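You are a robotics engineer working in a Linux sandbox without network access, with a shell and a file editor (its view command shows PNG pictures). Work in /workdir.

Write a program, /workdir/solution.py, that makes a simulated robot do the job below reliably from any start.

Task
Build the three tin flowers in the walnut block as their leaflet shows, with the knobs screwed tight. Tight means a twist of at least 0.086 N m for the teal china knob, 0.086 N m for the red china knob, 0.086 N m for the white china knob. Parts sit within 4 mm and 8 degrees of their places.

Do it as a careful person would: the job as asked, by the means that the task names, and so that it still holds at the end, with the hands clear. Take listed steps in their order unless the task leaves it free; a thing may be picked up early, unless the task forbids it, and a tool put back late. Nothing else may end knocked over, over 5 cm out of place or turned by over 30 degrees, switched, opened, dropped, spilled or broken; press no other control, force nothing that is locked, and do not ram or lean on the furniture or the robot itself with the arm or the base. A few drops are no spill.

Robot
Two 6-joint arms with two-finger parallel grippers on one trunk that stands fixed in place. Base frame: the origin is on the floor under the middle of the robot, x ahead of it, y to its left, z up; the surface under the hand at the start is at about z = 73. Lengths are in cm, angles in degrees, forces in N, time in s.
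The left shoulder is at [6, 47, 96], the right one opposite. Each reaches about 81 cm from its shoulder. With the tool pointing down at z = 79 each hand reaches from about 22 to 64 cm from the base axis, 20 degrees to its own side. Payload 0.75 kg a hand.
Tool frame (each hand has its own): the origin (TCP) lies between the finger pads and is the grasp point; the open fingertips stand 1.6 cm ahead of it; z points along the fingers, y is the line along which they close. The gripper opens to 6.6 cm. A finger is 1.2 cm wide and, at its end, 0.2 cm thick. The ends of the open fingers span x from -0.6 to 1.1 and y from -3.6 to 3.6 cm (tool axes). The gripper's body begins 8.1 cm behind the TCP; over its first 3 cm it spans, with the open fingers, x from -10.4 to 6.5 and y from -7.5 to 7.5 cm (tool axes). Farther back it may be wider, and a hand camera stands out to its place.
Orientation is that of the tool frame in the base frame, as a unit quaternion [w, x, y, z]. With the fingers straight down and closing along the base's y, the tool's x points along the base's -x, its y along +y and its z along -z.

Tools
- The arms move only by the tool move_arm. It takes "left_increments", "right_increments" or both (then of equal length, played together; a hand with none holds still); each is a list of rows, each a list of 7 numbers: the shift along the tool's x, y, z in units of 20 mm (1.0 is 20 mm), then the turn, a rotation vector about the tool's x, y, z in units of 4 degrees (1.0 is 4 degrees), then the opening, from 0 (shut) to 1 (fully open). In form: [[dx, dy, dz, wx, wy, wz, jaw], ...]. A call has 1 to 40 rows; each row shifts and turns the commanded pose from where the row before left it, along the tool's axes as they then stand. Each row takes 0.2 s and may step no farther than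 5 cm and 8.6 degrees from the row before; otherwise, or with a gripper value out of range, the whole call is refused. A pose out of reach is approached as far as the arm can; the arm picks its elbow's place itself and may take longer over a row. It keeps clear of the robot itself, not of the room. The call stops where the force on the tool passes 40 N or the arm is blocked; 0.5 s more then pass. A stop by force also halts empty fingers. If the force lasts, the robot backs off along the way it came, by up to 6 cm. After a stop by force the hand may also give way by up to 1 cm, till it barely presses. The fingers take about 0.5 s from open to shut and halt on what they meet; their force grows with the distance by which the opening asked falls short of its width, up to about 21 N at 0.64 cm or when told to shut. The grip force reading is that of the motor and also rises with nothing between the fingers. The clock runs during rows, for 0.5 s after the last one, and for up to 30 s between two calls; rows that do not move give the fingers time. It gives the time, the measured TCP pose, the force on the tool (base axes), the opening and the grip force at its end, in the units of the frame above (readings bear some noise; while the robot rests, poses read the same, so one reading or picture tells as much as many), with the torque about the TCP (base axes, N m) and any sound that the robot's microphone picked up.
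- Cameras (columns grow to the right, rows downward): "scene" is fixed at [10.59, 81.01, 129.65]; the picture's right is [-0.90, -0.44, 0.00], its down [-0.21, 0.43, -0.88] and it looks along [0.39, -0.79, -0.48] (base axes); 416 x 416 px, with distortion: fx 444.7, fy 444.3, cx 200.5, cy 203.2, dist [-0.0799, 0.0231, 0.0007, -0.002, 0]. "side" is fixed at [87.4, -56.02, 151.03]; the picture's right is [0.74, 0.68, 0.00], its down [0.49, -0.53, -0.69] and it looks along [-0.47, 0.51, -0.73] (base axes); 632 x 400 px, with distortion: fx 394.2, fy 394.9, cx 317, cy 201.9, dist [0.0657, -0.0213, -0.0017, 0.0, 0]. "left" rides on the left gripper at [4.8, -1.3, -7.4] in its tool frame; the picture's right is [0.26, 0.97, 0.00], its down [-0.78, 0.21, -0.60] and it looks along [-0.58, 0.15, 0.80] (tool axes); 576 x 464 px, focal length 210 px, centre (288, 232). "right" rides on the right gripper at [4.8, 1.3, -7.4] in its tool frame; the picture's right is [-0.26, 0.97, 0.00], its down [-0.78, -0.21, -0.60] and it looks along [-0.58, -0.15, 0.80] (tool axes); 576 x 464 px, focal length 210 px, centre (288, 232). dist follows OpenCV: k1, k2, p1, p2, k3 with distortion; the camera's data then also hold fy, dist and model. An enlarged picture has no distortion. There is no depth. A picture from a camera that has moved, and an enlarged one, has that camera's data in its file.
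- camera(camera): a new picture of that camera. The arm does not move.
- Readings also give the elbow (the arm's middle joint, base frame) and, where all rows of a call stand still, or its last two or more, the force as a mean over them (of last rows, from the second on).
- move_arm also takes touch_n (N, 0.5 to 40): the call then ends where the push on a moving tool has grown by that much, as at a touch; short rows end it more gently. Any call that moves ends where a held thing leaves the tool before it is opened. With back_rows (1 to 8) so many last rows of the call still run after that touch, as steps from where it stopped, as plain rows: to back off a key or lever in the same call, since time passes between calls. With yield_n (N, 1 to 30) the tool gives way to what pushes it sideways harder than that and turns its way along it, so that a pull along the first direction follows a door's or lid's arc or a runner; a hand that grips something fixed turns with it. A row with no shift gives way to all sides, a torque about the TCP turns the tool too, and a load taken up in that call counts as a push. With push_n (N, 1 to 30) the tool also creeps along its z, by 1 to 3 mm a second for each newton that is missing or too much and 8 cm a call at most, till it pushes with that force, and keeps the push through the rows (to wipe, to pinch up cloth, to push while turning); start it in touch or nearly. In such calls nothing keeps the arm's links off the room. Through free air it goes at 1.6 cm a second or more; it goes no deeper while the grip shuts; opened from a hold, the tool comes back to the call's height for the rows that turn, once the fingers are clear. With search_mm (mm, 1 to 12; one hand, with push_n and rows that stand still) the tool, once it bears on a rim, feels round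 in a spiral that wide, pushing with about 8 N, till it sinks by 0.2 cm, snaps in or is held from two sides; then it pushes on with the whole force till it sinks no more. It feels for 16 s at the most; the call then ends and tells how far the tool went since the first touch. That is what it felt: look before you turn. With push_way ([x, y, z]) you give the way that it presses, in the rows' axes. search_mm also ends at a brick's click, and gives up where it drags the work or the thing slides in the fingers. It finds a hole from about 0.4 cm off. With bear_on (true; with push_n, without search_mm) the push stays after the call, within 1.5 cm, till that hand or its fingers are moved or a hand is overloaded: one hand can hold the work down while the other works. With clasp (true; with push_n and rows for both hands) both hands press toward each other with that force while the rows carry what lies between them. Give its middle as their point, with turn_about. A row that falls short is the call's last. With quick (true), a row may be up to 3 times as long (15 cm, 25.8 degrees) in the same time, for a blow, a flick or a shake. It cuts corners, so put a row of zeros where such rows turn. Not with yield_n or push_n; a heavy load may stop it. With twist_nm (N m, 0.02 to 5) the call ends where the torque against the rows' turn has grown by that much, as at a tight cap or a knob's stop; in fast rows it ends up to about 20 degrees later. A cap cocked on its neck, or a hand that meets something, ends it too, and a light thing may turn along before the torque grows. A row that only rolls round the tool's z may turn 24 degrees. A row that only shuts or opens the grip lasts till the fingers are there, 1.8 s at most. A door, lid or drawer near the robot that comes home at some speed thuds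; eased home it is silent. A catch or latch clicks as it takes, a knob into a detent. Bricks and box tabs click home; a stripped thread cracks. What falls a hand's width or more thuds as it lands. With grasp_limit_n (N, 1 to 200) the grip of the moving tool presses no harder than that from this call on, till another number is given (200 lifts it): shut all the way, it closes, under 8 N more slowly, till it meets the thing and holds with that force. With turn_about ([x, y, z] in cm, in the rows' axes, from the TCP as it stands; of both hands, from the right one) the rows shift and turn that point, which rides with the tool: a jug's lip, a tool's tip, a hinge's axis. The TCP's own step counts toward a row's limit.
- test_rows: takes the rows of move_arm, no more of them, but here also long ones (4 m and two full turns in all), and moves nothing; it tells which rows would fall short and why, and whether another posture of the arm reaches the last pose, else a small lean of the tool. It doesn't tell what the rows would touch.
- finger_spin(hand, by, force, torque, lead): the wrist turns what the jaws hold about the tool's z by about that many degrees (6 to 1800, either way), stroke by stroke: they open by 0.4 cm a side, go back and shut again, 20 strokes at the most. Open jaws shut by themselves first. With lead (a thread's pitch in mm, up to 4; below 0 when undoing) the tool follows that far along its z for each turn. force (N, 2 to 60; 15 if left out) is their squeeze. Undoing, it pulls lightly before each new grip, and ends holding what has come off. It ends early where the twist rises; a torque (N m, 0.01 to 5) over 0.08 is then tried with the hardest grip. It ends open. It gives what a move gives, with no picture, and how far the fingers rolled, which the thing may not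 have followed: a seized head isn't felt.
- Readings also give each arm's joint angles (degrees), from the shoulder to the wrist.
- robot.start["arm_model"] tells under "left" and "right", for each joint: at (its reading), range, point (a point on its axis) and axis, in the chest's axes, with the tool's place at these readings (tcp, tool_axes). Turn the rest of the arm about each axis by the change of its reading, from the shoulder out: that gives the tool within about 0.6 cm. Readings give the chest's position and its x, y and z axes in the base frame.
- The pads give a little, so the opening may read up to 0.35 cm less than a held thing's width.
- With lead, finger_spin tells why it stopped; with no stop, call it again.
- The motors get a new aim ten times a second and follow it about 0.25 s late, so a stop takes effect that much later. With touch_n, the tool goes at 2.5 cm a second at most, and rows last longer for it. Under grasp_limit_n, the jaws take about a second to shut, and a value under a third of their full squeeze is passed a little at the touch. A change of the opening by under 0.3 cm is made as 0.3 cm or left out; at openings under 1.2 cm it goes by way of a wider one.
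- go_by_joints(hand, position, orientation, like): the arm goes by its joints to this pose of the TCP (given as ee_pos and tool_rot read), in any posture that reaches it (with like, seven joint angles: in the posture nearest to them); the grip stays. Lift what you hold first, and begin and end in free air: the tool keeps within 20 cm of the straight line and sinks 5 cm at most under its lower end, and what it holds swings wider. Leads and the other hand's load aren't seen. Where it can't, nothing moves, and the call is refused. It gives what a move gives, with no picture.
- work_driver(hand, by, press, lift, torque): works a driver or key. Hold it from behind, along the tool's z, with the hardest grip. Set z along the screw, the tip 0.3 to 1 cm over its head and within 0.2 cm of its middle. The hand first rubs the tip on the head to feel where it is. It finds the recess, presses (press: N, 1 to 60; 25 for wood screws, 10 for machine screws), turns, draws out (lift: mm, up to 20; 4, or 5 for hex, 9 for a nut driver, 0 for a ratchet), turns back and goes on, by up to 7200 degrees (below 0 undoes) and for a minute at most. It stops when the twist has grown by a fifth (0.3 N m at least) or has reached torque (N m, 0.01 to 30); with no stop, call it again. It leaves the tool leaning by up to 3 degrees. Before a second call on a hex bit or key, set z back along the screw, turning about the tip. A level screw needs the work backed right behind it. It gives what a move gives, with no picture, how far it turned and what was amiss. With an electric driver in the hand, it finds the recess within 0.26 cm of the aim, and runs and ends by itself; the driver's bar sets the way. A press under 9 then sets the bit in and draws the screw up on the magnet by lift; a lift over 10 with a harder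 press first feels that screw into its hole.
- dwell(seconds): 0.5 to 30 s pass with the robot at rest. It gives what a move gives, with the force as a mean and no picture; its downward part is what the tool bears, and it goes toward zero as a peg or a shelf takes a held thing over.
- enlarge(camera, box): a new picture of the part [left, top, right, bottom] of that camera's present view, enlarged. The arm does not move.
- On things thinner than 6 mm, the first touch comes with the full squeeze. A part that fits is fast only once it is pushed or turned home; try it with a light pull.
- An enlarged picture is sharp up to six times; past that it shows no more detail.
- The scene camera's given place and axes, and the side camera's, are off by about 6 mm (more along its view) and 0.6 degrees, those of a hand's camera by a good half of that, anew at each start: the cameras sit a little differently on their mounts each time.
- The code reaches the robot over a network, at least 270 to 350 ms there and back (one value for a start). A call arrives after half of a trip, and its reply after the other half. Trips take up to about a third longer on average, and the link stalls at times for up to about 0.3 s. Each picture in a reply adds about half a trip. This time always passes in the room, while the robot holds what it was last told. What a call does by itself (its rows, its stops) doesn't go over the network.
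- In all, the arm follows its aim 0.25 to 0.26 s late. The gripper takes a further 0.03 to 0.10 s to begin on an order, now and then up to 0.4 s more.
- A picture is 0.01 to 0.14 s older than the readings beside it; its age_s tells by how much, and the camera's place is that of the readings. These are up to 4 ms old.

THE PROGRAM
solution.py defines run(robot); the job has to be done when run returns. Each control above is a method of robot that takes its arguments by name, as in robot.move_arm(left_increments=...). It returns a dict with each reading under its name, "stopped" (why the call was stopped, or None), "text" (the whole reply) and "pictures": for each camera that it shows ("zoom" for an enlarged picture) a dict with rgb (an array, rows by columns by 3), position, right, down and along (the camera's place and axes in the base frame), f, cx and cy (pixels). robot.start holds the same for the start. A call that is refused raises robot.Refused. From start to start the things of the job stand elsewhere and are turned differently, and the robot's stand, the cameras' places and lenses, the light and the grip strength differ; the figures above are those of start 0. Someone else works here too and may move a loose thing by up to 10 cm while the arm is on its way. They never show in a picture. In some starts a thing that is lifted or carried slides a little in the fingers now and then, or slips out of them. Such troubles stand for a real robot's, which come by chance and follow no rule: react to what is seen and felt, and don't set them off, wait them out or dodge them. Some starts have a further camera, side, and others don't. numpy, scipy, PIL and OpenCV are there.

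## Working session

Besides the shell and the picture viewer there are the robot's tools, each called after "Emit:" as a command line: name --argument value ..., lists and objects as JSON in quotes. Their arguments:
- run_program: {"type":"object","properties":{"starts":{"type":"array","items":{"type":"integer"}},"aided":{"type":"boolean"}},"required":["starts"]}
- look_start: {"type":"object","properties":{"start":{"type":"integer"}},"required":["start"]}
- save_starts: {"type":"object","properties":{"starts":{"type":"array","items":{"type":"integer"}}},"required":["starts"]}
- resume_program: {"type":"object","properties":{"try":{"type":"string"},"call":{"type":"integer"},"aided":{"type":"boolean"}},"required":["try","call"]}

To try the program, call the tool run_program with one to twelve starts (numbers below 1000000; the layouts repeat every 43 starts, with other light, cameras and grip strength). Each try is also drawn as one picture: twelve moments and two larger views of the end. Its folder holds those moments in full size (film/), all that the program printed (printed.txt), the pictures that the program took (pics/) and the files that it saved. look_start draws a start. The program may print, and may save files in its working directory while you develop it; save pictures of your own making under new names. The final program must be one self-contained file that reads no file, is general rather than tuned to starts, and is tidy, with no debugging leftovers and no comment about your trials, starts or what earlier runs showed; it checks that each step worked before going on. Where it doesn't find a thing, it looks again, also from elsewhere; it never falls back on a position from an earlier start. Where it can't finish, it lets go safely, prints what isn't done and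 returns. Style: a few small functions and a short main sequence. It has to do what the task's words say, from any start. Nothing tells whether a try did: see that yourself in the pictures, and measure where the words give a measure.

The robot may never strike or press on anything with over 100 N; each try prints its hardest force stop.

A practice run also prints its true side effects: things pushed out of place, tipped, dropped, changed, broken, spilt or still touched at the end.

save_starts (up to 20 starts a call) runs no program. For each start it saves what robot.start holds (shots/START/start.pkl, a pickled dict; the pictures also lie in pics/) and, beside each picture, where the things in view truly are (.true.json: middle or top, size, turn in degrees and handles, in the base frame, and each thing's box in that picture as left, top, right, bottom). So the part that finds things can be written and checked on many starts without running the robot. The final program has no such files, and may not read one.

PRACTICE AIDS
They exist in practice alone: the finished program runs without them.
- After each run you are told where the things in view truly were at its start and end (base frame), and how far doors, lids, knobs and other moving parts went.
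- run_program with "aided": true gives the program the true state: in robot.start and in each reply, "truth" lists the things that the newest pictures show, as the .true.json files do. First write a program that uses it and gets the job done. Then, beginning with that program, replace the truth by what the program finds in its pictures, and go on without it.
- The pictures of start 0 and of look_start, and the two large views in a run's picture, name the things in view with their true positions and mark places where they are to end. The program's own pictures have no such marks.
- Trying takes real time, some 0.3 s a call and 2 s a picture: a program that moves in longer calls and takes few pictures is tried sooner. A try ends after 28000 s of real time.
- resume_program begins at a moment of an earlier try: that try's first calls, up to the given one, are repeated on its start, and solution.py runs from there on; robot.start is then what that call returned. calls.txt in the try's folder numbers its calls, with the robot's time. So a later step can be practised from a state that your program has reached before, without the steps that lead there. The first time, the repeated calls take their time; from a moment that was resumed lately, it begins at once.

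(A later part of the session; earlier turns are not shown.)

```bash
cd /workdir; cat src/i_survey.py src/f_fit.py; cat tmp/ed.py tmp/jl.py tmp/tr.py
```

```text
# ---------------------------------------------------------------- the job

# From the leaflet: the hole along the block, the stem, the leaves' turn, the spindle, and the tin's and knob's paints.
FLOWERS = {"short": (7.2, SHORT_STEM, 30, None, "brass", "white"),
           "middle": (-7.2, MIDDLE_STEM, 25, SHORT_SPINDLE, "copper", "teal"),
           "tall": (0, TALL_STEM, -20, LONG_SPINDLE, "silver", "red")}
RACK_SLOTS = [frame([12, y, 0], yawed(-90)) for y in (18, 24.5, 31)]
THREAD = 0.6  # how far a knob goes down from where its thread catches
DRAG = 5  # how far tightening a knob turns the parts under it; they are set that much ahead


class Part:
    """A thing of the job: where it is, and its seat in the frame of its base, the block or a stem."""

    def __init__(self, name, shape, paint, base=None, place=(0, 0, 0), yaw=0):
        self.name, self.shape, self.paint, self.base, self.seat = name, shape, paint, base, frame(place, yawed(yaw))
        self.pose, self.mounted = None, False

    @property
    def goal(self):
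        return self.base.pose @ self.seat

    @property
    def entry(self):
        """How high over its seat it first meets its base."""
        return self.base.shape.height - self.seat[2, 3]

    @property
    def solid(self):
        return self.shape, self.pose


def list_parts(block):
    """The parts in the leaflet's order: stems, sleeves, spindles, tins, pinions, knobs."""
    flowers = []
    for name, (hole, stem_shape, leaves, spindle, tin, knob) in FLOWERS.items():
        stem, bloom = Part(f"{name} stem", stem_shape, "brass", block, (hole, 0, 1.6)), 5.4 + (spindle.height if spindle else 0)
        flowers.append([stem, Part(f"{name} flower's leaf sleeve", SLEEVE, "green", stem, UP * 3.2, leaves + DRAG),
                        spindle and Part(f"{name} flower's spindle", spindle, "green", stem, UP * 5.4),
                        Part(f"{tin} tin", TIN, tin, stem, UP * bloom, DRAG),
                        Part(f"{name} flower's pinion", PINION, "dark", stem, UP * (bloom + 0.2), 10 + DRAG),
                        Part(f"{knob} knob", KNOB, knob, stem, UP * (bloom + 1.4 + THREAD))])
    return [part for step in zip(*flowers) for part in step if part]


class Job:
    """The arms, and what is known of the things on the table."""

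    def __init__(self, robot):
        self.arms = [Arm(robot, "left"), Arm(robot, "right")]
        self.block = Part("block", BLOCK, "walnut")
        self.parts, self.fixtures, self.reserved, self.surveys = list_parts(self.block), [], [], 0

    def solids(self, *but):
        """All things whose place is known, but for these and for what the hands hold."""
        left_out = [*but, *(arm.part for arm in self.arms)]
        return [part.solid for part in (self.block, *self.parts) if part.pose is not None and part not in left_out]

    def obstacles(self, *but):
        return cKDTree(skin_of(self.solids(*but) + self.fixtures + [(MAT_RIM, frame())]))

    def near(self, point, *but):
        """The things that may hide something at this point."""
        return [solid for solid in self.solids(*but) if room(point, [solid]) < 8]

    def update(self, base, pose):
        """Take note of a new pose of the block or a stem, and of all that is mounted on it."""
        for part in self.parts:
            if part.base is base and part.mounted:
                self.update(part, pose @ inverse(base.pose) @ part.pose)
        base.pose = pose


# ---------------------------------------------------------------- moving about

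# For the left arm, in the robot's frame: x, y, z, heading and lean.
LOOKOUTS = [(30, 15, 104, 0, 0), (44, 8, 98, -10, 20), (34, 16, 98, -50, -15), (42, 14, 101, -45, 8),
            (38, 26, 98, -90, 12), (40, 32, 103, -150, -5), (55, 39, 99, -126, 23), (57, 45, 103, -110, -2),
            (36, 46, 99, -56, 23), (30, 36, 98, -20, -5), (46, 24, 99, 10, 12), (55, 27, 99, 67, 3),
            (44, 36, 103, 60, -5)]
PARKED = 26, 42, 104, 0, 0


def joints_at(arm, x, y, z, heading, lean):
    return arm.backward(frame([x, arm.sign * y, z], pointing(arm.sign * heading, lean)))


def visit(arm, joints):
    """Go straight by the joints, high over everything."""
    arm.follow(arm.sweep(arm.joints, joints))


def park(job, arms):
    for arm in arms:
        if not arm.parked:
            arm.follow(route(arm, arm.tool(joints_at(arm, *PARKED)), arm.width, job.obstacles()))
            arm.parked = True


def travel(job, arm, goal, opening=None):
    """Take a hand over everything to a pose, with the other arm out of the way."""
    park(job, [other for other in job.arms if other is not arm])
    arm.parked = False
    if opening:
        arm.jaw = min(opening / 6.6, 1)
    arm.follow(route(arm, goal, max(arm.width, arm.jaw * 6.6), job.obstacles()))


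# ---------------------------------------------------------------- looking over the table

def look_around(job):
    """Pictures from all lookouts, which lie a little differently each time."""
    views, shift = [], np.array([-1.5, 2, 0, 9, 0]) * (0, 1, -0.6)[job.surveys % 3]
    job.surveys += 1
    for arm in job.arms:
        for lookout in LOOKOUTS:
            visit(arm, joints_at(arm, *(lookout + shift)))
            views.append(snap(arm))
        visit(arm, joints_at(arm, *PARKED))
        arm.parked = True
    return views


def look_closer(job, views, spots):
    """Enlarged pictures of these spots, each from the lookouts that showed it best."""
    choices, closer = [best_views(views, spot + AROUND) for spot in spots], []
    for arm in job.arms:
        for view in views:
            mine = [spot for spot, chosen in zip(spots, choices) if view in chosen and view.arm is arm]
            if mine:
                visit(arm, view.joints)
                closer += [zoom(arm, spot + AROUND, 1.5) for spot in mine]
        visit(arm, joints_at(arm, *PARKED))
    return closer


def look_at(job, shape, pose, count):
    """Enlarged pictures of where a solid should be, from so many different sides."""
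    aimed = frame(apply(pose, shape.middle), pointing(HEADINGS, np.array([[-10], [5], [20]])))
    tools, tree, views = aimed @ frame([[[[5.6, 0, -7]]], [[[8, 0, -10.5]]]]), job.obstacles(), []
    costs = {arm: effort(arm, [tools], 6.6, tree)[0] + np.reshape([0, 0.5], (2, 1, 1)) for arm in job.arms}
    for _ in range(count):
        arm, index = cheapest((arm, cost + arm.parked) for arm, cost in costs.items())
        travel(job, arm, tools[index], 6.6)
        views.append(zoom(arm, apply(pose, shape.corners), 2.5))
        for cost in costs.values():
            cost += 5 * np.clip(1 - np.abs(wrap(HEADINGS - HEADINGS[index[2]])) / 100, 0, 1)
    return views


def free_ground(job):
    """Mask of the ground that nothing known stands on."""
    return (room(GROUND, job.fixtures + job.solids()) > 0.7) & (GROUND[..., 0] < 30)


def find_block(job, views):
    found = locate(views, "walnut", [BLOCK], room(GROUND, job.fixtures) > 0.7, [])
    if not found:
        raise Trouble("the block is not in sight")
    job.update(job.block, plate_in_front(views, found[0][1]))


def find_racked(job, views, stems):
    """Give each of these stems the pose in the rack, if any, at which the views show it."""
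    heights = np.arange(3.5, 17, 0.25)
    for slot in RACK_SLOTS:
        rod = evidence(views, "brass", apply(slot, np.outer(heights, UP))) > 0
        for stem in stems:
            if np.mean(rod == (heights < stem.shape.height)) > 0.87:
                seen_in = best_views(views, apply(slot, stem.shape.corners))
                pose, share = fit(stem.shape, slot, seen_in, [0.1, 0.1, 0.02, 0.5, 0.5, 2], others=job.fixtures[:1])
                stem.pose = pose if share > 0.3 else stem.pose


def find_loose(job, views, parts):
    """Give each of these parts the pose, if any, at which the views show it lying about."""
    for paint in ("green", "copper", "brass", "silver", "red", "teal", "white", "dark"):
        wanted = [part for part in parts if part.paint == paint and part.pose is None]
        if wanted:
            for shape, pose in locate(views, paint, [part.shape for part in wanted], free_ground(job), job.solids()):
                next(part for part in wanted if part.shape is shape and part.pose is None).pose = pose


def examine(job, part):
    """Look at a part that does not stand upright from all round, to tell just how it lies; False if it is not there."""
    views, supposed = look_at(job, *part.solid, 3), part.pose
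    region = length((GROUND - apply(supposed, part.shape.middle))[..., :2]) < part.shape.radius + 3
    found = locate(views, part.paint, [part.shape], region, job.solids(part))
    if found:
        part.pose = found[0][1]
        if part.shape in (SHORT_SPINDLE, LONG_SPINDLE) and tilt_of(part.pose) > 45:
            part.pose = countersink_down(views, *part.solid)
    note("examine", part.name, bool(found), tilt_of(part.pose), off(supposed, part.pose), views=views, fits=[part.solid])
    return bool(found)


def survey(job):
    """Look over the whole table, and find the block and all that is not mounted yet."""
    if job.fixtures:
        park(job, job.arms)
    views, loose = look_around(job), [part for part in job.parts if not part.mounted]
    if not job.fixtures:
        for arm in job.arms:
            arm.cast = mat_colour([view.rgb for view in views if view.arm is arm])
        calibrate(job.arms, views)
        job.fixtures = [(FIXTURES, frame()), (LEAFLET, find_leaflet(views))]
    for part in loose:
        part.pose = None
    find_block(job, views)
    find_racked(job, views, [part for part in loose if part.base is job.block])
    views += look_closer(job, views, peaks(painted(views, "any", GROUND).clip(0) * free_ground(job)))
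    find_loose(job, views, loose)
    note("surveyed", survey_views=views, job=job)
    for part in loose:
        if part.pose is not None and tilt_of(part.pose) > 5:
            examine(job, part)


# ---------------------------------------------------------------- fitting a shape to the edges in pictures

CHANCE = np.random.default_rng(0).standard_normal((500, 6)) * np.linspace(0, 1.6, 500)[:, None]


def edges_near(view, shape, pose, reach, others):
    """A shape's edge points, their cross directions, and how far along these, and how clearly, the picture has edges."""
    eye = view.pose[:3, 3]
    points, tangents = shape.edges(apply(inverse(pose), eye))
    points, tangents = apply(pose, points), tangents @ pose[:3, :3].T
    pixel = max((apply(pose, shape.middle) - eye) @ view.pose[:3, 2], 3) / view.focal
    across = np.cross(tangents, unit(points - eye))
    sizes = length(across) * view.takes_in(view.project(points))
    keep = share_out(sizes, max(sizes.sum() / 250, pixel * 30, 1))[0]
    for other, place in fingers_at(view.tool, view.width - 0.1) + list(others):
        keep = keep[~other.hides(apply(inverse(place), eye), apply(inverse(place), points[keep]))]
    points, across = points[keep], unit(across[keep])
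    steps = np.arange(-int(reach / pixel) - 6, int(reach / pixel) + 7)
    pixels = view.project(points)
    way = (view.project(points + across * pixel) - pixels)[:, None]
    lines, aside = pixels[:, None] + way * steps[:, None], way[..., ::-1] * [1, -1]
    left, middle, right = (sample(tones_of(view), lines + aside * side) for side in (-1.5, 0, 1.5))
    slope = length(np.gradient(left + middle + right, axis=1)) / 3
    before, after = np.roll(slope, 1, 1), np.roll(slope, -1, 1)
    clear = slope ** 2 / (slope ** 2 + length(right - left) ** 2 / 4 + 0.015 ** 2)
    clear *= (slope > before) & (slope >= after) & view.takes_in(lines) & (np.abs(steps) < steps[-1] - 1)
    places = (steps + 0.5 * (before - after) / np.minimum(before - 2 * slope + after, -1e-6)) * pixel
    best = np.argsort(np.abs(steps) * 0.3 / steps[-1] - clear, 1)[:, :6]
    return (points, across, np.take_along_axis(places, best, 1), np.take_along_axis(clear, best, 1),
            np.full(len(points), 0.02 + 0.7 * pixel))


def fit(shape, pose, views, spread, axes=None, others=()):
    """Move a pose till the shape's edges lie on those in the views; gives it, and the share of edges that were found.

    Spread is how far off it may be: along, then about, the given axes (else those of the base, at its middle)."""
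    axes, spread = frame(apply(pose, shape.middle)) if axes is None else axes, np.array(spread, float)
    total, fitted = np.zeros(6), pose
    reach = 2.5 * (spread[:3].max() + np.radians(spread[3:].max()) * shape.height / 2) + 0.1
    for scale in (1, 0.5, 0.2, 0, 0):
        points, across, places, clear, noise = (np.concatenate(group) for group in zip(
            *(edges_near(view, shape, fitted, max(reach * scale, 0.15), others) for view in views)))
        if len(points) < 12:
            return pose, 0.0
        turning = np.radians(np.cross(points - axes[:3, 3], across))
        slopes = np.hstack([across @ axes[:3, :3], turning @ axes[:3, :3]]) * spread
        blur = noise + 0.25 * scale * length(slopes)

        def agreement(changes, width):
            misses = (places - (changes @ slopes.T)[..., None]).astype(np.float32)
            return clear / (1 + (misses / width[:, None]) ** 2) ** 2

        trials = CHANCE * scale if scale else CHANCE[:1]
        scores = agreement(trials, blur * 1.5).max(2).mean(1) - 0.002 * np.sum((trials + total) ** 2, 1)
        change = trials[scores.argmax()]
        for width in np.linspace(blur * 1.5, (blur + noise) * 0.75, 8):
            shares = agreement(change, width) ** 2
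            weighted = slopes.T * shares.max(1) ** 0.5 / (2 * width) ** 2
            aims = np.sum(shares * places, 1) / (shares.sum(1) + 1e-9)
            change = np.linalg.solve(weighted @ slopes + np.eye(6), weighted @ aims - total)
        total += change
        fitted = axes @ frame(total[:3] * spread[:3], turn(total[3:] * spread[3:])) @ inverse(axes) @ pose
    return fitted, agreement(change, noise * 2).max(1).mean()
def sub(f,*pairs):
    f='/workdir/'+f;s=open(f).read()
    for a,b in zip(pairs[::2],pairs[1::2]):
        assert s.count(a)==1,(f,a,s.count(a))
        s=s.replace(a,b)
    open(f,'w').write(s)
def cut(f,a,b,new):
    f='/workdir/'+f;s=open(f).read();i=s.index(a);j=s.index(b,i+1) if b else len(s)
    open(f,'w').write(s[:i]+new+s[j:])
from dat import *
import off as _o
G=_o.__dict__
exec(open('/workdir/exp/dbg.py').read(),G);globals().update({k:v for k,v in G.items() if not k.startswith('__')})
np.set_printoptions(precision=1,suppress=True,linewidth=220,floatmode='fixed',sign=' ')
def cps(run): return {l.split('checkpoint ')[1].split(' cpu')[0]:int(l[1:l.index(']')]) for f in('printed.txt','log.txt') if os.path.exists(f'/workdir/runs/{run}/{f}') for l in open(f'/workdir/runs/{run}/{f}') if '== checkpoint' in l}
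def jobat(run,name): return restore(None,run,cps(run)[name])
def vload(job,run,n):
    D=pickle.load(open(f'/workdir/runs/{run}/v{n:03d}.pkl','rb'));d=D['v'];v=View.__new__(View);v.__dict__.update(d);v.rgb=cv2.imdecode(d['png'],1);v.arm=job.arms[d['side']=='right'];v.place();return v,[(G[s],p) for s,p in D['fits']]
import pickle,sys,numpy as np
def truths(run):
    f=open(f'/workdir/runs/{run}/truth.pkl','rb');out=[]
    while 1:
        try: n,T=pickle.load(f);out.append((n,T['things'] if isinstance(T,dict) else T))
        except EOFError: return out
def w(a,p): return (a+p/2)%p-p/2
def stack(T,B):
    a=np.radians(B['yaw']);R=np.array([[np.cos(a),np.sin(a)],[-np.sin(a),np.cos(a)]]);out={}
    for t in T:
        x,y=R@(np.array(t['centre'][:2])-B['centre'][:2])
        for nm,h,lv in(('S',7.2,30),('M',-7.2,25),('T',0,-20)):
            if np.hypot(x-h,y)<1 and t is not B and 'block' not in t['name']:
                k=t['name'].split()[-1];d=t['yaw']-B['yaw']
                if k in('stem','sleeve','tin','pinion'): out[nm+k[:3]]=dict(stem=w(d,90),sleeve=w(d-lv,180),tin=w(d,30),pinion=w(d,30))[k]
    return out
if __name__=='__main__':
    fl=sys.argv[1]
    for run in sys.argv[2:]:
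        print(run);B=None;last=None;st={}
        for n,T in truths(run):
            B=next((t for t in T if 'block' in t['name']),B)
            if B is None: continue
            st.update({k:v for k,v in stack(T,B).items() if k[0]==fl})
            s=' '.join(f'{st[fl+k]:3.0f}' if fl+k in st else '  .' for k in('ste','sle','tin','pin'))
            if s!=last: print(f'[{n}]',s,end=' |');last=s
        print()
```

```bash
cd /workdir; cat src/d_view.py src/g_find.py | head -330; ls runs | tail -15
```

```text
# ---------------------------------------------------------------- pictures

def colour_of(rgb):
    """The hue, as log ratios of blue and of red to green (alike in light and shade), and the log brightness."""
    return np.log(np.maximum(rgb, 0) + 4) @ np.float32([[0, 1, 0], [-1, -1, 1], [1, 0, 0]])


def is_mat(colour):
    return (length(colour[..., :2]) < 0.07) & (colour[..., 2] > -1.1)


def is_table(colour):
    return (length(colour[..., :2] - TABLE_HUE) < 0.09) & (colour[..., 2] > -1.2)


@lru_cache(8)
def tones_of(view):
    return cv2.GaussianBlur(np.log(view.rgb.astype(np.float32) + 25), (0, 0), 0.9)


def mat_colour(pictures):
    """The mat is the bluest large thing in sight; its colour gives a camera's cast and brightness."""
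    rgb = np.concatenate([cv2.resize(picture, None, fx=0.25, fy=0.25, interpolation=cv2.INTER_AREA).reshape(-1, 3)
                          for picture in pictures]).astype(float)
    colours = colour_of(rgb[rgb.min(1) > 80])
    blueness = colours[:, 0] - colours[:, 1]
    centre = np.median(colours[blueness > np.percentile(blueness, 92)], 0)
    for _ in range(5):
        centre = np.median(colours[length((colours - centre)[:, :2]) < 0.04], 0)
    return centre.astype(np.float32)


class View:
    """A picture from a hand camera, with the state of the arm when it was taken."""

    def __init__(self, arm, picture):
        self.arm, self.joints, self.width, self.rgb = arm, arm.joints, arm.width, picture["rgb"]
        self.focal, self.centre = picture["f"], np.array([picture["cx"], picture["cy"]]) - 0.5
        self.size = np.array(self.rgb.shape[1::-1])
        axes = Rotation.from_matrix(np.transpose([picture[name] for name in ("right", "down", "along")])).as_matrix()
        self.in_tool = inverse(arm.forward(arm.joints)) @ frame(picture["position"], axes)
        self.place()

    def place(self):
        """Work out the true poses with the arm's present calibration, and mask the fingers."""
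        self.tool = self.arm.tool(self.joints)
        self.pose = self.tool @ self.in_tool @ self.arm.mount
        self.fingers = cv2.dilate(self.cover(fingers_at(self.tool, self.width)), np.ones((9, 9)))

    def project(self, points):
        local = (points - self.pose[:3, 3]) @ self.pose[:3, :3]
        return local[..., :2] / np.maximum(local[..., 2:], 0.5) * self.focal + self.centre

    def cover(self, solids):
        """Mask of the pixels that these solids cover."""
        mask = np.zeros(self.rgb.shape[:2], np.uint8)
        for shape, pose in solids:
            for corners in np.clip(self.project(apply(pose, shape.faces)), -3e4, 3e4):
                cv2.fillConvexPoly(mask, (corners * 16).astype(np.int32), 1, shift=4)
        return mask

    def takes_in(self, pixels):
        return np.all((pixels > 1) & (pixels < self.size - 2), -1)

    def shows(self, pixels):
        return self.takes_in(pixels) & (sample(self.fingers, pixels, cv2.INTER_NEAREST) == 0)

    @cached_property
    def paints(self):
        """For each pixel one bit a paint that it may show, and a last bit for the bare mat or table."""
        colour = colour_of(cv2.GaussianBlur(self.rgb.astype(np.float32), (0, 0), 0.7)) - self.arm.cast
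        colour[self.rgb.min(2) > 232] = GLARE
        polar = heading_of(colour) % 360, length(colour[..., :2]), colour[..., 2]
        masks = [np.all([(low < value) & (value < high) for value, (low, high) in zip(polar, ranges)], 0)
                 for ranges in PAINTS.values()]
        bare = [length(colour[..., :2] - TABLE_HUE * share) < 0.06 for share in (0, 0.35, 0.7, 1.05)]
        masks.append(np.any(bare, 0) & (colour[..., 2] > -0.9))
        return sum(mask.astype(np.uint16) << bit for bit, mask in enumerate(masks))

    def votes(self, paint):
        """A picture that is 1 for this paint, -1 for bare ground, a little under 0 for other things."""
        mine, bare = (self.paints >> bit & 1 > 0 for bit in (list(PAINTS).index(paint), len(PAINTS)))
        return np.where(bare, -1, np.where(mine, 1, -0.3)).astype(np.float32) * (self.fingers == 0)


def snap(arm):
    arm.full = View(arm, arm.robot.camera(camera=arm.side)["pictures"][arm.side])
    return arm.full


def zoom(arm, points, margin=1.0):
    """An enlarged picture that takes in these points and so many cm around them."""
    whole = arm.full
    local = apply(inverse(arm.pose @ whole.in_tool @ arm.mount), points)
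    depths = np.maximum(local[:, 2:], 2)
    low, high = (pick((local[:, :2] + shift) / depths, 0) * whole.focal + whole.centre
                 for pick, shift in ((np.min, -margin), (np.max, margin)))
    half = whole.size / 2 * np.clip(np.max((high - low) / whole.size), 1 / 6, 0.9)
    middle = np.clip((low + high) / 2, half, whole.size - half)
    box = [int(edge) for edge in np.r_[middle - half, middle + half].round()]
    return View(arm, arm.robot.enlarge(camera=arm.side, box=box)["pictures"]["zoom"])


def sample(image, pixels, how=cv2.INTER_LINEAR):
    if not pixels.size:
        return np.zeros(pixels.shape[:-1] + image.shape[2:], image.dtype)
    grid = np.clip(pixels, -9, 3e4).astype(np.float32).reshape(len(pixels), -1, 2)
    values = cv2.remap(image, grid, None, how, borderMode=cv2.BORDER_REPLICATE)
    return values.reshape(pixels.shape[:-1] + image.shape[2:])


def refine(residuals, values, prior, spread, noise, rounds=3):
    """Robust least squares, with each value held near its prior by its spread."""
    values = np.array(values, float)
    for _ in range(rounds):
        errors = residuals(values) / noise
        slopes = np.array([(residuals(values + step) / noise - errors) * 1e3 for step in np.diag(spread) * 1e-3])
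        start, change = (values - prior) / spread, np.zeros(len(values))
        for _ in range(4):
            weighted = slopes / (1 + (errors + change @ slopes) ** 2 / 4)
            change = -np.linalg.solve(weighted @ slopes.T + np.eye(len(values)), weighted @ errors + start)
        values += change * spread
    return values


# ---------------------------------------------------------------- finding things

CELL = 0.4
GROUND = grid(np.arange(-19.8, 36, CELL), np.arange(-60, 48, CELL), [0])[:, :, 0]
AROUND = lathe([(3, -1), (1.5, 2)], np.arange(0, 360, 45)).reshape(-1, 3)


def floor(points):
    """The height of the mat or the table under these points."""
    return np.where((np.abs(points[..., 0]) < MAT_SIDES[0]) & (np.abs(points[..., 1]) < MAT_SIDES[1]), 0, TABLE_Z)


def skin_of(solids):
    return np.concatenate([apply(pose, shape.skin) for shape, pose in solids])


def room(spots, solids):
    """How far these spots are from the nearest of these solids, seen from above (10 at most)."""
    return np.minimum(cKDTree(skin_of(solids)[:, :2]).query(spots[..., :2], distance_upper_bound=10)[0], 10)


def evidence(views, paint, points):
    """How far the views agree that these points are inside a thing of this paint (1) or in free air (-1)."""
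    total, weight = np.zeros(points.shape[:-1]), np.full(points.shape[:-1], 2.0)
    outline = grid(*np.c_[points.reshape(-1, 3).min(0), points.reshape(-1, 3).max(0)]).reshape(-1, 3)
    for view in views:
        corners = view.project(outline)
        if np.all(corners.max(0) > 0) and np.all(corners.min(0) < view.size):
            column, row = np.moveaxis(np.clip(view.project(points) + 1.5, 0, view.size + 1).astype(int), -1, 0)
            votes = np.pad(view.votes(paint), 1)[row, column] * view.focal / length(points - view.pose[:3, 3])
            total, weight = total + votes, weight + np.abs(votes)
    return total / weight


def look_up(volume, corner, points):
    cells = np.clip(np.round((points - corner) / CELL).astype(int), 0, np.array(volume.shape) - 1)
    return volume[cells[..., 0], cells[..., 1], cells[..., 2]]


def find_leaflet(views):
    """The pose of the leaflet's stand, from the patch of table that it hides beyond the mat."""
    hidden = evidence(views, "any", GROUND[:, :, None] + UP * TABLE_Z)
    inside = np.array([(0.6, y, 0) for y in range(-20, 21)] + [(x, y, 0) for x in range(1, 6) for y in (-20.3, 20.3)])
    outside = np.where(inside[:, :1] < 1, inside * [-1, 1, 1], inside * [1, 1.08, 1])
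    spots, best = grid(np.arange(17, 33, CELL), np.arange(-15, 15, CELL), [TABLE_Z]).reshape(-1, 1, 3), []
    for rotation in map(yawed, range(-30, 31)):
        inner, outer = (look_up(hidden, GROUND[0, 0], spots + points @ rotation.T).mean(1) for points in (inside, outside))
        best.append((np.max(inner - outer), frame(spots[np.argmax(inner - outer), 0], rotation)))
    return max(best, key=lambda trial: trial[0])[1]


def painted(views, paint, spots):
    """The evidence of a paint just over these spots of the ground."""
    return np.max([evidence(views, paint, spots + UP * (floor(spots)[..., None] + z)) for z in (0.3, 0.9, 1.5)], 0)


def peak(strength):
    """The spot where a map of the ground is strongest; None if it is weak everywhere."""
    smooth = ndimage.gaussian_filter(strength, 0.7 / CELL) * (strength > 0.15)
    spot = GROUND.reshape(-1, 3)[smooth.argmax()]
    return spot + UP * (floor(spot) + 1) if smooth.max() > 0.15 else None


def peaks(strength):
    found = []
    while len(found) < 20 and (spot := peak(strength)) is not None:
        found.append(spot)
        strength = strength * (length(GROUND - spot) > 4)
    return found


def best_views(views, points, count=3):
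    """Views that show these points large, and from different sides."""
    rays = np.array([points.mean(0) - view.pose[:3, 3] for view in views])
    merits = np.array([view.shows(view.project(points)).mean() ** 3 * view.focal for view in views]) / length(rays)
    merits, chosen = merits * np.clip(-unit(rays)[:, 2] * 4 - 1.8, 0.1, 1), []
    while len(chosen) < count and merits.max() > 0.3:
        chosen.append(views[merits.argmax()])
        merits = merits * np.clip(length(unit(rays) - unit(rays[merits.argmax()])) / 0.7, 0, 1)
    return chosen


def misfit_map(view, paint, spot, others):
    """For each pixel, how badly a point of a thing of this paint near this spot would lie there."""
    votes, pixel = view.votes(paint), length(spot - view.pose[:3, 3]) / view.focal
    misfit = 0
    for weight, mask in ((0.4, (votes > 0) > view.cover(others)), (0.6, votes > -1)):
        mask = cv2.morphologyEx(mask.astype(np.uint8), cv2.MORPH_CLOSE, np.ones((int(0.2 / pixel) | 1,) * 2))
        distance = cv2.distanceTransform(1 - mask, cv2.DIST_L2, 3) - cv2.distanceTransform(mask, cv2.DIST_L2, 3)
        misfit = misfit + weight * np.sqrt(np.clip(distance * pixel + 0.1, 0.03, 2))
    return misfit


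def guess(shape, tilts, spots, views, maps):
    """The pose, on the ground near these spots and within these tilts, that keeps a shape inside its outlines best."""
    chance, count = np.random.default_rng(0), 1500
    trials = np.c_[chance.choice(spots[:, :2], count), chance.uniform([0, tilts[0], 0], [360, tilts[1], 360], (count, 3))]
    for size in np.geomspace(0.7, 0.04, 16):
        rotations = euler("ZYZ", *trials.T[2:])
        points = (shape.corners - shape.middle) @ np.swapaxes(rotations, 1, 2) + (trials[:, :3] * [1, 1, 0])[:, None]
        lifts = (floor(points) - points[..., 2]).max(1)
        points[..., 2] += lifts[:, None]
        best = np.argsort(sum(sample(misfit, view.project(points)).mean(1) for view, misfit in zip(views, maps)))[:20]
        pose = frame([*trials[best[0], :2], lifts[best[0]]], rotations[best[0]]) @ frame(-shape.middle)
        steps = size * np.r_[0.7, 0.7, np.full(3, 70 / shape.radius)]
        trials = np.r_[trials[best], np.repeat(trials[best], 10, 0) + steps * chance.standard_normal((200, 5))]
        trials[:, 3] = trials[:, 3].clip(*tilts)
    return pose


def explained(views, paint, shape, pose, others):
    """The area of its paint that a solid covers in the views, less that of the bare ground."""
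    areas = []
    for view in views:
        ray = apply(inverse(view.pose) @ pose, shape.middle)
        covered = view.cover([(shape, pose)]) > view.cover(others)
        areas.append(np.sum(view.votes(paint) * covered) * ray[2] ** 3 / length(ray) / view.focal ** 2)
    return np.mean(areas)


def fit_lying(shape, pose, views, others, slack=0.15):
    """Fit a thing that lies on the ground, from more than one turn about its own axis."""
    angle, flat = min(6, 20 / shape.radius), abs(pose[2, 2]) > 0.999
    spread = [slack, slack, *((0.02, 0.3, 0.3) if flat else (0.1, angle, angle)), angle]
    spins = (0, 180 / shape.fold) if shape.fold > 4 else (0,)
    fits = [fit(shape, pose @ frame(rotation=yawed(spin)), views, spread, others=others) for spin in spins]
    fits.append(fit(shape, max(fits, key=lambda result: result[1])[0], views, spread, others=others))
    return max(fits, key=lambda result: result[1])


def identify(views, paint, shapes, spots, spot, others):
    """Which of these shapes lies at a spot, and how; None if none does."""
    maps, trials = [misfit_map(view, paint, spot, others) for view in views], []
    for shape in dict.fromkeys(shapes):
        near = spots[length((spots - spot)[:, :2]) < shape.radius]
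        for tilts in shape.rests:
            pose = guess(shape, tilts, near, views, maps)
            trials.append((explained(views, paint, shape, pose, others) * (0.93 if np.ptp(tilts) else 1), shape, pose))
    best, merit = None, 0
    for area, shape, pose in sorted(trials, key=lambda trial: -trial[0]):
        if area > max(merit / 0.8, 0.7 * max(trial[0] for trial in trials)):
            pose, share = fit_lying(shape, pose, views, others)
            if area * share > merit and share > 0.3:
                best, merit = (shape, pose), area * share
    return best


def locate(views, paint, shapes, region, others):
    """Explain what the views show of a paint, in a region of the ground, by these shapes."""
    strength = painted(views, paint, GROUND).clip(0) * region
    spots, found, shapes = GROUND[strength > 0.15], [], list(shapes)
    for _ in range(len(shapes) + 3):
        spot = peak(strength)
        if spot is None or not shapes:
            break
        seen_in = best_views(views, spot + AROUND)
        solid = seen_in and identify(seen_in, paint, shapes, spots, spot, [
            other for other in others + found if room(spot, [other]) < 8])
        if solid:
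            found.append(solid)
            shapes.remove(solid[0])
        strength[room(GROUND, [solid]) < 0.7 if solid else length(GROUND - spot * [1, 1, 0]) < 2.5] = 0
    return found


def countersink_down(views, shape, pose):
    """A lying spindle's pose, turned end for end if need be: the countersink at its foot catches the light."""
    def gleam(end):
        low = heading_of(-end[2, :3]) + np.linspace(-45, 45, 19)
        arcs = apply(end, lathe([(radius, 0) for radius in (0.34, 0.36, 0.38, 0.4, 0.54)], low))
        facing = [view for view in views if unit(end[:3, 3] - view.pose[:3, 3]) @ end[:3, 2] > 0.15]
        tones = [sample(tones_of(view), view.project(arcs)).mean((1, 2)) for view in facing]
        note("   gleam", [tone[:-1].max() - tone[-1] for tone in tones])
        return sum(tone[:-1].max() - tone[-1] - 0.04 for tone in tones)

    return max(pose, pose @ frame(UP * shape.height, turn([180, 0, 0])), key=gleam)


def plate_in_front(views, block):
    """The block's pose, turned so that the brass plate is on its -y face."""
    def brass(pose):
        patch = apply(pose, grid(np.linspace(-3, 3, 13), [-3.8], [2.3, 2.65, 3.0]).reshape(-1, 3))
        facing = [view for view in views if unit(patch.mean(0) - view.pose[:3, 3]) @ pose[:3, 1] > 0.2]
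        return evidence(facing, "brass", patch).mean()

    return max(block, block @ frame(rotation=yawed(180)), key=brass)
024_start12
025_start12
026_start3
027_start0
027_start10
027_start12
027_start14
027_start19
027_start2
027_start20
027_start4
027_start6
027_start7
027_start8
027_start9
```

```bash
cd /workdir; tail -70 runs/027_start4/log.txt | cut -c1-200; cd tmp; python tr.py S 027_start4 027_start2 027_start8
```

```text
[759]    turn 36 0 59.06 0.20 2.44 [-0.11  0.01  0.06] () 
[761]    turn 37 1 15.75 0.06 2.44 [-0.03 -0.06  0.07] () 
[763]    turn 38 2 13.02 0.01 2.44 [ 0.05 -0.08  0.09] () 
[766]    sits white knob 0.91 (-0.59 0)  #98
[766] == checkpoint white knob cpu 145 t 1684.0 
[766] fetch teal knob ((left True inf) (right True 0.09)) (0.00 0.04) 
[766] pick teal knob right [ -9.08 -21.7   -0.03] tilt 0.03 lean -7.50 az 225 
[768]    seen 0.85 d[ 0.03 -0.03 -0.  ] r[-0.  -0.  -0.1]  #99
[770]    at [ 0.02 -0.05  0.09] 
[772]    width 2.49 
[774]    refit teal knob 0.85 d[0.02 0.05 0.  ] r[ 0.  -0.  -0.3]  #100
[774]    seat 0.05 release 0.00 heading -58.71 
[776]    refit teal knob 0.89 d[0.02 0.   0.  ] r[ 0. -0. -0.]  #101
[776]    refit middle stem 0.83 d[-0.  0.  0.] r[-0.2  0.4 -0. ]  #102
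[783]    engage [-0.01 -0.18 -0.04] [-0.02  0.16 -0.39] (10.50 18.70 7.20) 2.49 
[784]    home [-0.03  0.13  0.15] (12.80 21.60 7.30) 2.49 [ 60.18  48.55  47.17   7.33  79.41 118.9 ] 
[787]    sits teal knob 0.93 (0.16 0)  #103
[787] stroke teal knob left 0 [150.] (1.00 inf) 
[790]    sits teal knob 0.88 (0.00 0)  #104
[795]    turn 0 0 149.63 0.09 2.46 [ 0.01  0.06 -0.06] () 
[797]    turn 1 0 149.62 0.04 2.46 [0.07 0.07 0.01] () 
[799]    turn 2 0 149.44 0.07 2.49 [0.05 0.09 0.03] () 
[801]    turn 3 0 149.60 0.10 2.46 [-0.01  0.05  0.09] () 
[803]    turn 4 0 149.36 0.12 2.49 [-0.07 -0.    0.13] () 
[805]    turn 5 0 149.45 0.03 2.49 [-0.09 -0.05  0.23] () 
[807]    turn 6 0 149.63 0.11 2.49 [-0.07  0.01  0.2 ] () 
[809]    turn 7 0 149.59 0.04 2.46 [-0.06  0.05  0.22] () 
[811]    turn 8 0 149.22 0.07 2.46 [-0.03 -0.02  0.23] () 
[813]    turn 9 0 149.48 0.07 2.44 [-0.06 -0.01  0.23] () 
[815]    turn 10 0 149.42 0.05 2.44 [-0.1   0.01  0.21] () 
[817]    turn 11 0 149.52 0.10 2.44 [-0.17 -0.06  0.23] () 
[819]    turn 12 0 149.52 0.04 2.44 [-0.09  0.02  0.21] () 
[821]    turn 13 0 149.59 0.01 2.44 [-0.03 -0.    0.23] () 
[823]    turn 14 1 98.44 0.00 2.44 [0.   0.03 0.23] () 
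[825]    turn 15 2 9.18 0.01 2.44 [ 0.03 -0.02  0.2 ] () 
[828]    sits teal knob 0.89 (-0.36 0)  #105
[828] == checkpoint teal knob cpu 150 t 1930.3 
[828] fetch red knob ((left True inf) (right True 0.00)) (0.04 0.00) 
[828] pick red knob right [ -0.4  -39.61  -1.21] tilt 0.02 lean 0.00 az 120 
[831]    seen 0.86 d[-0.03 -0.   -0.  ] r[ 0.   0.  -0.1]  #106
[833]    at [ 0.02 -0.05 -0.04] 
[835]    width 2.49 
[837]    refit red knob 0.82 d[ 0.05 -0.    0.03] r[0.  0.1 0.4]  #107
[837]    seat 0.00 release 0.00 heading 165.88 
[839]    refit red knob 0.83 d[-0.01 -0.03  0.01] r[ 0.1  0.1 -0.4]  #108
[839]    refit tall stem 0.79 d[-0.  0.  0.] r[-0.4  0.5 -0. ]  #109
[845]    engage [0.05 0.   0.49] [ 0.07  0.01 -0.52] (3.80 7.30 4.50) 2.49 
[846]    home [ 0.06 -0.02  0.08] (-1.60 -4.10 -1.90) 2.49 [  59.38   34.74   65.76    0.14   78.31 -106.05] 
[849]    sits red knob 0.88 (0.05 0)  #110
[849] stroke red knob right 60 [150.] (inf 1.00) 
[851]    sits red knob 0.89 (-0.10 0)  #111
[858]    turn 0 0 149.39 0.06 2.46 [-0.12  0.06  0.06] () 
[860]    turn 1 0 149.43 0.06 2.49 [0.03 0.06 0.13] () 
[862]    turn 2 0 149.67 0.06 2.46 [-0.06  0.08  0.11] () 
[864]    turn 3 0 149.61 0.04 2.46 [-0.05  0.08  0.07] () 
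[866]    turn 4 0 149.57 0.03 2.49 [-0.06  0.03  0.01] () 
[868]    turn 5 0 149.61 0.06 2.46 [-0.02  0.04  0.13] () 
[870]    turn 6 0 149.58 0.10 2.49 [-0.05  0.06  0.09] () 
[872]    turn 7 0 149.46 0.04 2.49 [-0.02  0.04  0.04] () 
[874]    turn 8 0 149.48 0.03 2.49 [-0.05  0.04  0.09] () 
[876]    turn 9 0 149.48 0.04 2.46 [-0.02  0.08  0.08] () 
[878]    turn 10 0 149.24 0.01 2.46 [-0.03  0.07  0.04] () 
[880]    turn 11 0 149.42 0.08 2.49 [-0.04  0.07  0.16] () 
[882]    turn 12 0 149.31 0.03 2.44 [-0.03  0.07  0.11] () 
[884]    turn 13 0 149.35 0.04 2.41 [-0.07  0.07  0.09] () 
[886]    turn 14 1 103.33 -0.05 2.49 [-0.02  0.08  0.12] () 
[888]    turn 15 2 7.21 -0.04 2.46 [-0.07 -0.06 -0.13] () 
[891]    sits red knob 0.87 (-0.53 0)  #112
[891] == checkpoint red knob cpu 155 t 2147.7 
[892] == checkpoint end cpu 155 t 2153.4 
027_start4
[2]   .   .   .   . |[240]   0   .   .   . |[301]   0   5   .   . |[369]   0   7   .   . |[414]   0   7   5   . |[470]   0   7   5   6 |[766]  -4 -10 -14 -12 |
027_start2
[2]   .   .   .   . |[359]   0   .   .   . |[424]   0   5   .   . |[537]   0   5   5   . |[611]   0   4   5   5 |[796]   0   4   4   5 |[882]  -1 -10 -11 -12 |
027_start8
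[2]   .   .   .   . |[216]   0   .   .   . |[278]   0   4   .   . |[429]   0   4   6   . |[493]   1   4   6   7 |[799]  -4 -11 -10  -9 |[863]  -3 -10  -9  -8 |
```

```bash
cd /workdir; grep -n "checkpoint\|stroke\|turn 0 \|turn 1 " runs/027_start4/log.txt | cut -c1-160; sed -n '/stroke white/,/checkpoint white/p' runs/027_start4/log.txt | cut -c1-100
```

```text
3:[144] == checkpoint survey cpu 42 t 249.8 
32:[212] == checkpoint block cpu 52 t 404.4 
48:[240] == checkpoint short stem cpu 55 t 459.6 
61:[264] == checkpoint middle stem cpu 59 t 510.3 
74:[281] == checkpoint tall stem cpu 62 t 545.7 
89:[301] == checkpoint short flower's leaf sleeve cpu 69 t 595.1 
103:[325] == checkpoint middle flower's leaf sleeve cpu 72 t 648.8 
116:[346] == checkpoint tall flower's leaf sleeve cpu 77 t 699.5 
129:[369] == checkpoint middle flower's spindle cpu 80 t 750.5 
142:[392] == checkpoint tall flower's spindle cpu 84 t 800.1 
155:[414] == checkpoint brass tin cpu 87 t 847.5 
168:[431] == checkpoint copper tin cpu 89 t 881.4 
181:[452] == checkpoint silver tin cpu 92 t 928.0 
196:[470] == checkpoint short flower's pinion cpu 102 t 975.8 
222:[516] == checkpoint middle flower's pinion cpu 117 t 1075.3 
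235:[536] == checkpoint tall flower's pinion cpu 123 t 1119.8 
257:[679] stroke white knob right 120 [60.] (inf 2.67) 
259:[687]    turn 0 0 59.40 0.08 2.49 [-0.1   0.03 -0.02] () 
260:[689]    turn 1 0 59.24 0.05 2.49 [-0.06  0.02 -0.08] () 
299:[766] == checkpoint white knob cpu 145 t 1684.0 
312:[787] stroke teal knob left 0 [150.] (1.00 inf) 
314:[795]    turn 0 0 149.63 0.09 2.46 [ 0.01  0.06 -0.06] () 
315:[797]    turn 1 0 149.62 0.04 2.46 [0.07 0.07 0.01] () 
331:[828] == checkpoint teal knob cpu 150 t 1930.3 
344:[849] stroke red knob right 60 [150.] (inf 1.00) 
346:[858]    turn 0 0 149.39 0.06 2.46 [-0.12  0.06  0.06] () 
347:[860]    turn 1 0 149.43 0.06 2.49 [0.03 0.06 0.13] () 
363:[891] == checkpoint red knob cpu 155 t 2147.7 
364:[892] == checkpoint end cpu 155 t 2153.4 
[679] stroke white knob right 120 [60.] (inf 2.67) 
[682]    sits white knob 0.92 (0.02 0)  #97
[687]    turn 0 0 59.40 0.08 2.49 [-0.1   0.03 -0.02] () 
[689]    turn 1 0 59.24 0.05 2.49 [-0.06  0.02 -0.08] () 
[691]    turn 2 0 59.13 0.07 2.46 [-0.11  0.02 -0.13] () 
[693]    turn 3 0 59.17 0.11 2.46 [-0.12 -0.01 -0.17] () 
[695]    turn 4 0 59.05 0.11 2.49 [-0.17 -0.03 -0.13] () 
[697]    turn 5 0 59.19 0.10 2.46 [-0.2  -0.02 -0.11] () 
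[699]    turn 6 0 59.59 0.04 2.46 [-0.19  0.03 -0.06] () 
[701]    turn 7 0 59.46 0.00 2.49 [-0.18  0.   -0.04] () 
[703]    turn 8 0 59.28 0.13 2.46 [-0.14 -0.04 -0.05] () 
[705]    turn 9 0 59.02 0.09 2.46 [-0.11  0.01 -0.03] () 
[707]    turn 10 0 59.40 0.09 2.49 [-0.14 -0.01 -0.01] () 
[709]    turn 11 0 59.37 0.10 2.46 [-0.07 -0.01 -0.03] () 
[711]    turn 12 0 59.55 -0.02 2.49 [-0.17  0.02 -0.01] () 
[713]    turn 13 0 59.31 0.07 2.49 [-0.13 -0.04 -0.01] () 
[715]    turn 14 0 59.29 0.11 2.49 [-0.1  -0.03  0.03] () 
[717]    turn 15 0 59.20 0.10 2.49 [-0.09 -0.07  0.03] () 
[719]    turn 16 0 59.19 0.10 2.46 [-0.1  -0.02 -0.  ] () 
[721]    turn 17 0 59.32 0.07 2.49 [-0.13 -0.02 -0.  ] () 
[723]    turn 18 0 59.51 0.10 2.46 [-0.09  0.    0.04] () 
[725]    turn 19 0 59.51 0.12 2.46 [-0.13 -0.06  0.05] () 
[727]    turn 20 0 59.27 0.11 2.49 [-0.16  0.    0.01] () 
[729]    turn 21 0 59.08 0.08 2.46 [-0.14 -0.01  0.02] () 
[731]    turn 22 0 59.17 0.06 2.46 [-0.11 -0.01  0.04] () 
[733]    turn 23 0 59.15 0.07 2.49 [-0.09  0.01  0.03] () 
[735]    turn 24 0 59.30 0.10 2.46 [-0.09  0.    0.04] () 
[737]    turn 25 0 59.34 0.09 2.49 [-0.11  0.02  0.02] () 
[739]    turn 26 0 59.27 0.08 2.49 [-0.11 -0.01  0.03] () 
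[741]    turn 27 0 59.02 0.05 2.49 [-0.12 -0.01  0.03] () 
[743]    turn 28 0 59.73 -0.01 2.46 [-0.15  0.02  0.05] () 
[745]    turn 29 0 59.43 0.06 2.44 [-0.11  0.    0.04] () 
[747]    turn 30 0 59.45 0.06 2.46 [-0.1  -0.01  0.05] () 
[749]    turn 31 0 59.54 0.07 2.44 [-0.05 -0.05  0.03] () 
[751]    turn 32 0 59.42 0.08 2.44 [-0.06 -0.01  0.07] () 
[753]    turn 33 0 59.26 0.09 2.44 [-0.1  -0.01  0.06] () 
[755]    turn 34 0 58.98 0.05 2.44 [-0.09 -0.01  0.06] () 
[757]    turn 35 0 59.29 0.07 2.44 [-0.09 -0.02  0.04] () 
[759]    turn 36 0 59.06 0.20 2.44 [-0.11  0.01  0.06] () 
[761]    turn 37 1 15.75 0.06 2.44 [-0.03 -0.06  0.07] () 
[763]    turn 38 2 13.02 0.01 2.44 [ 0.05 -0.08  0.09] () 
[766]    sits white knob 0.91 (-0.59 0)  #98
[766] == checkpoint white knob cpu 145 t 1684.0 
```

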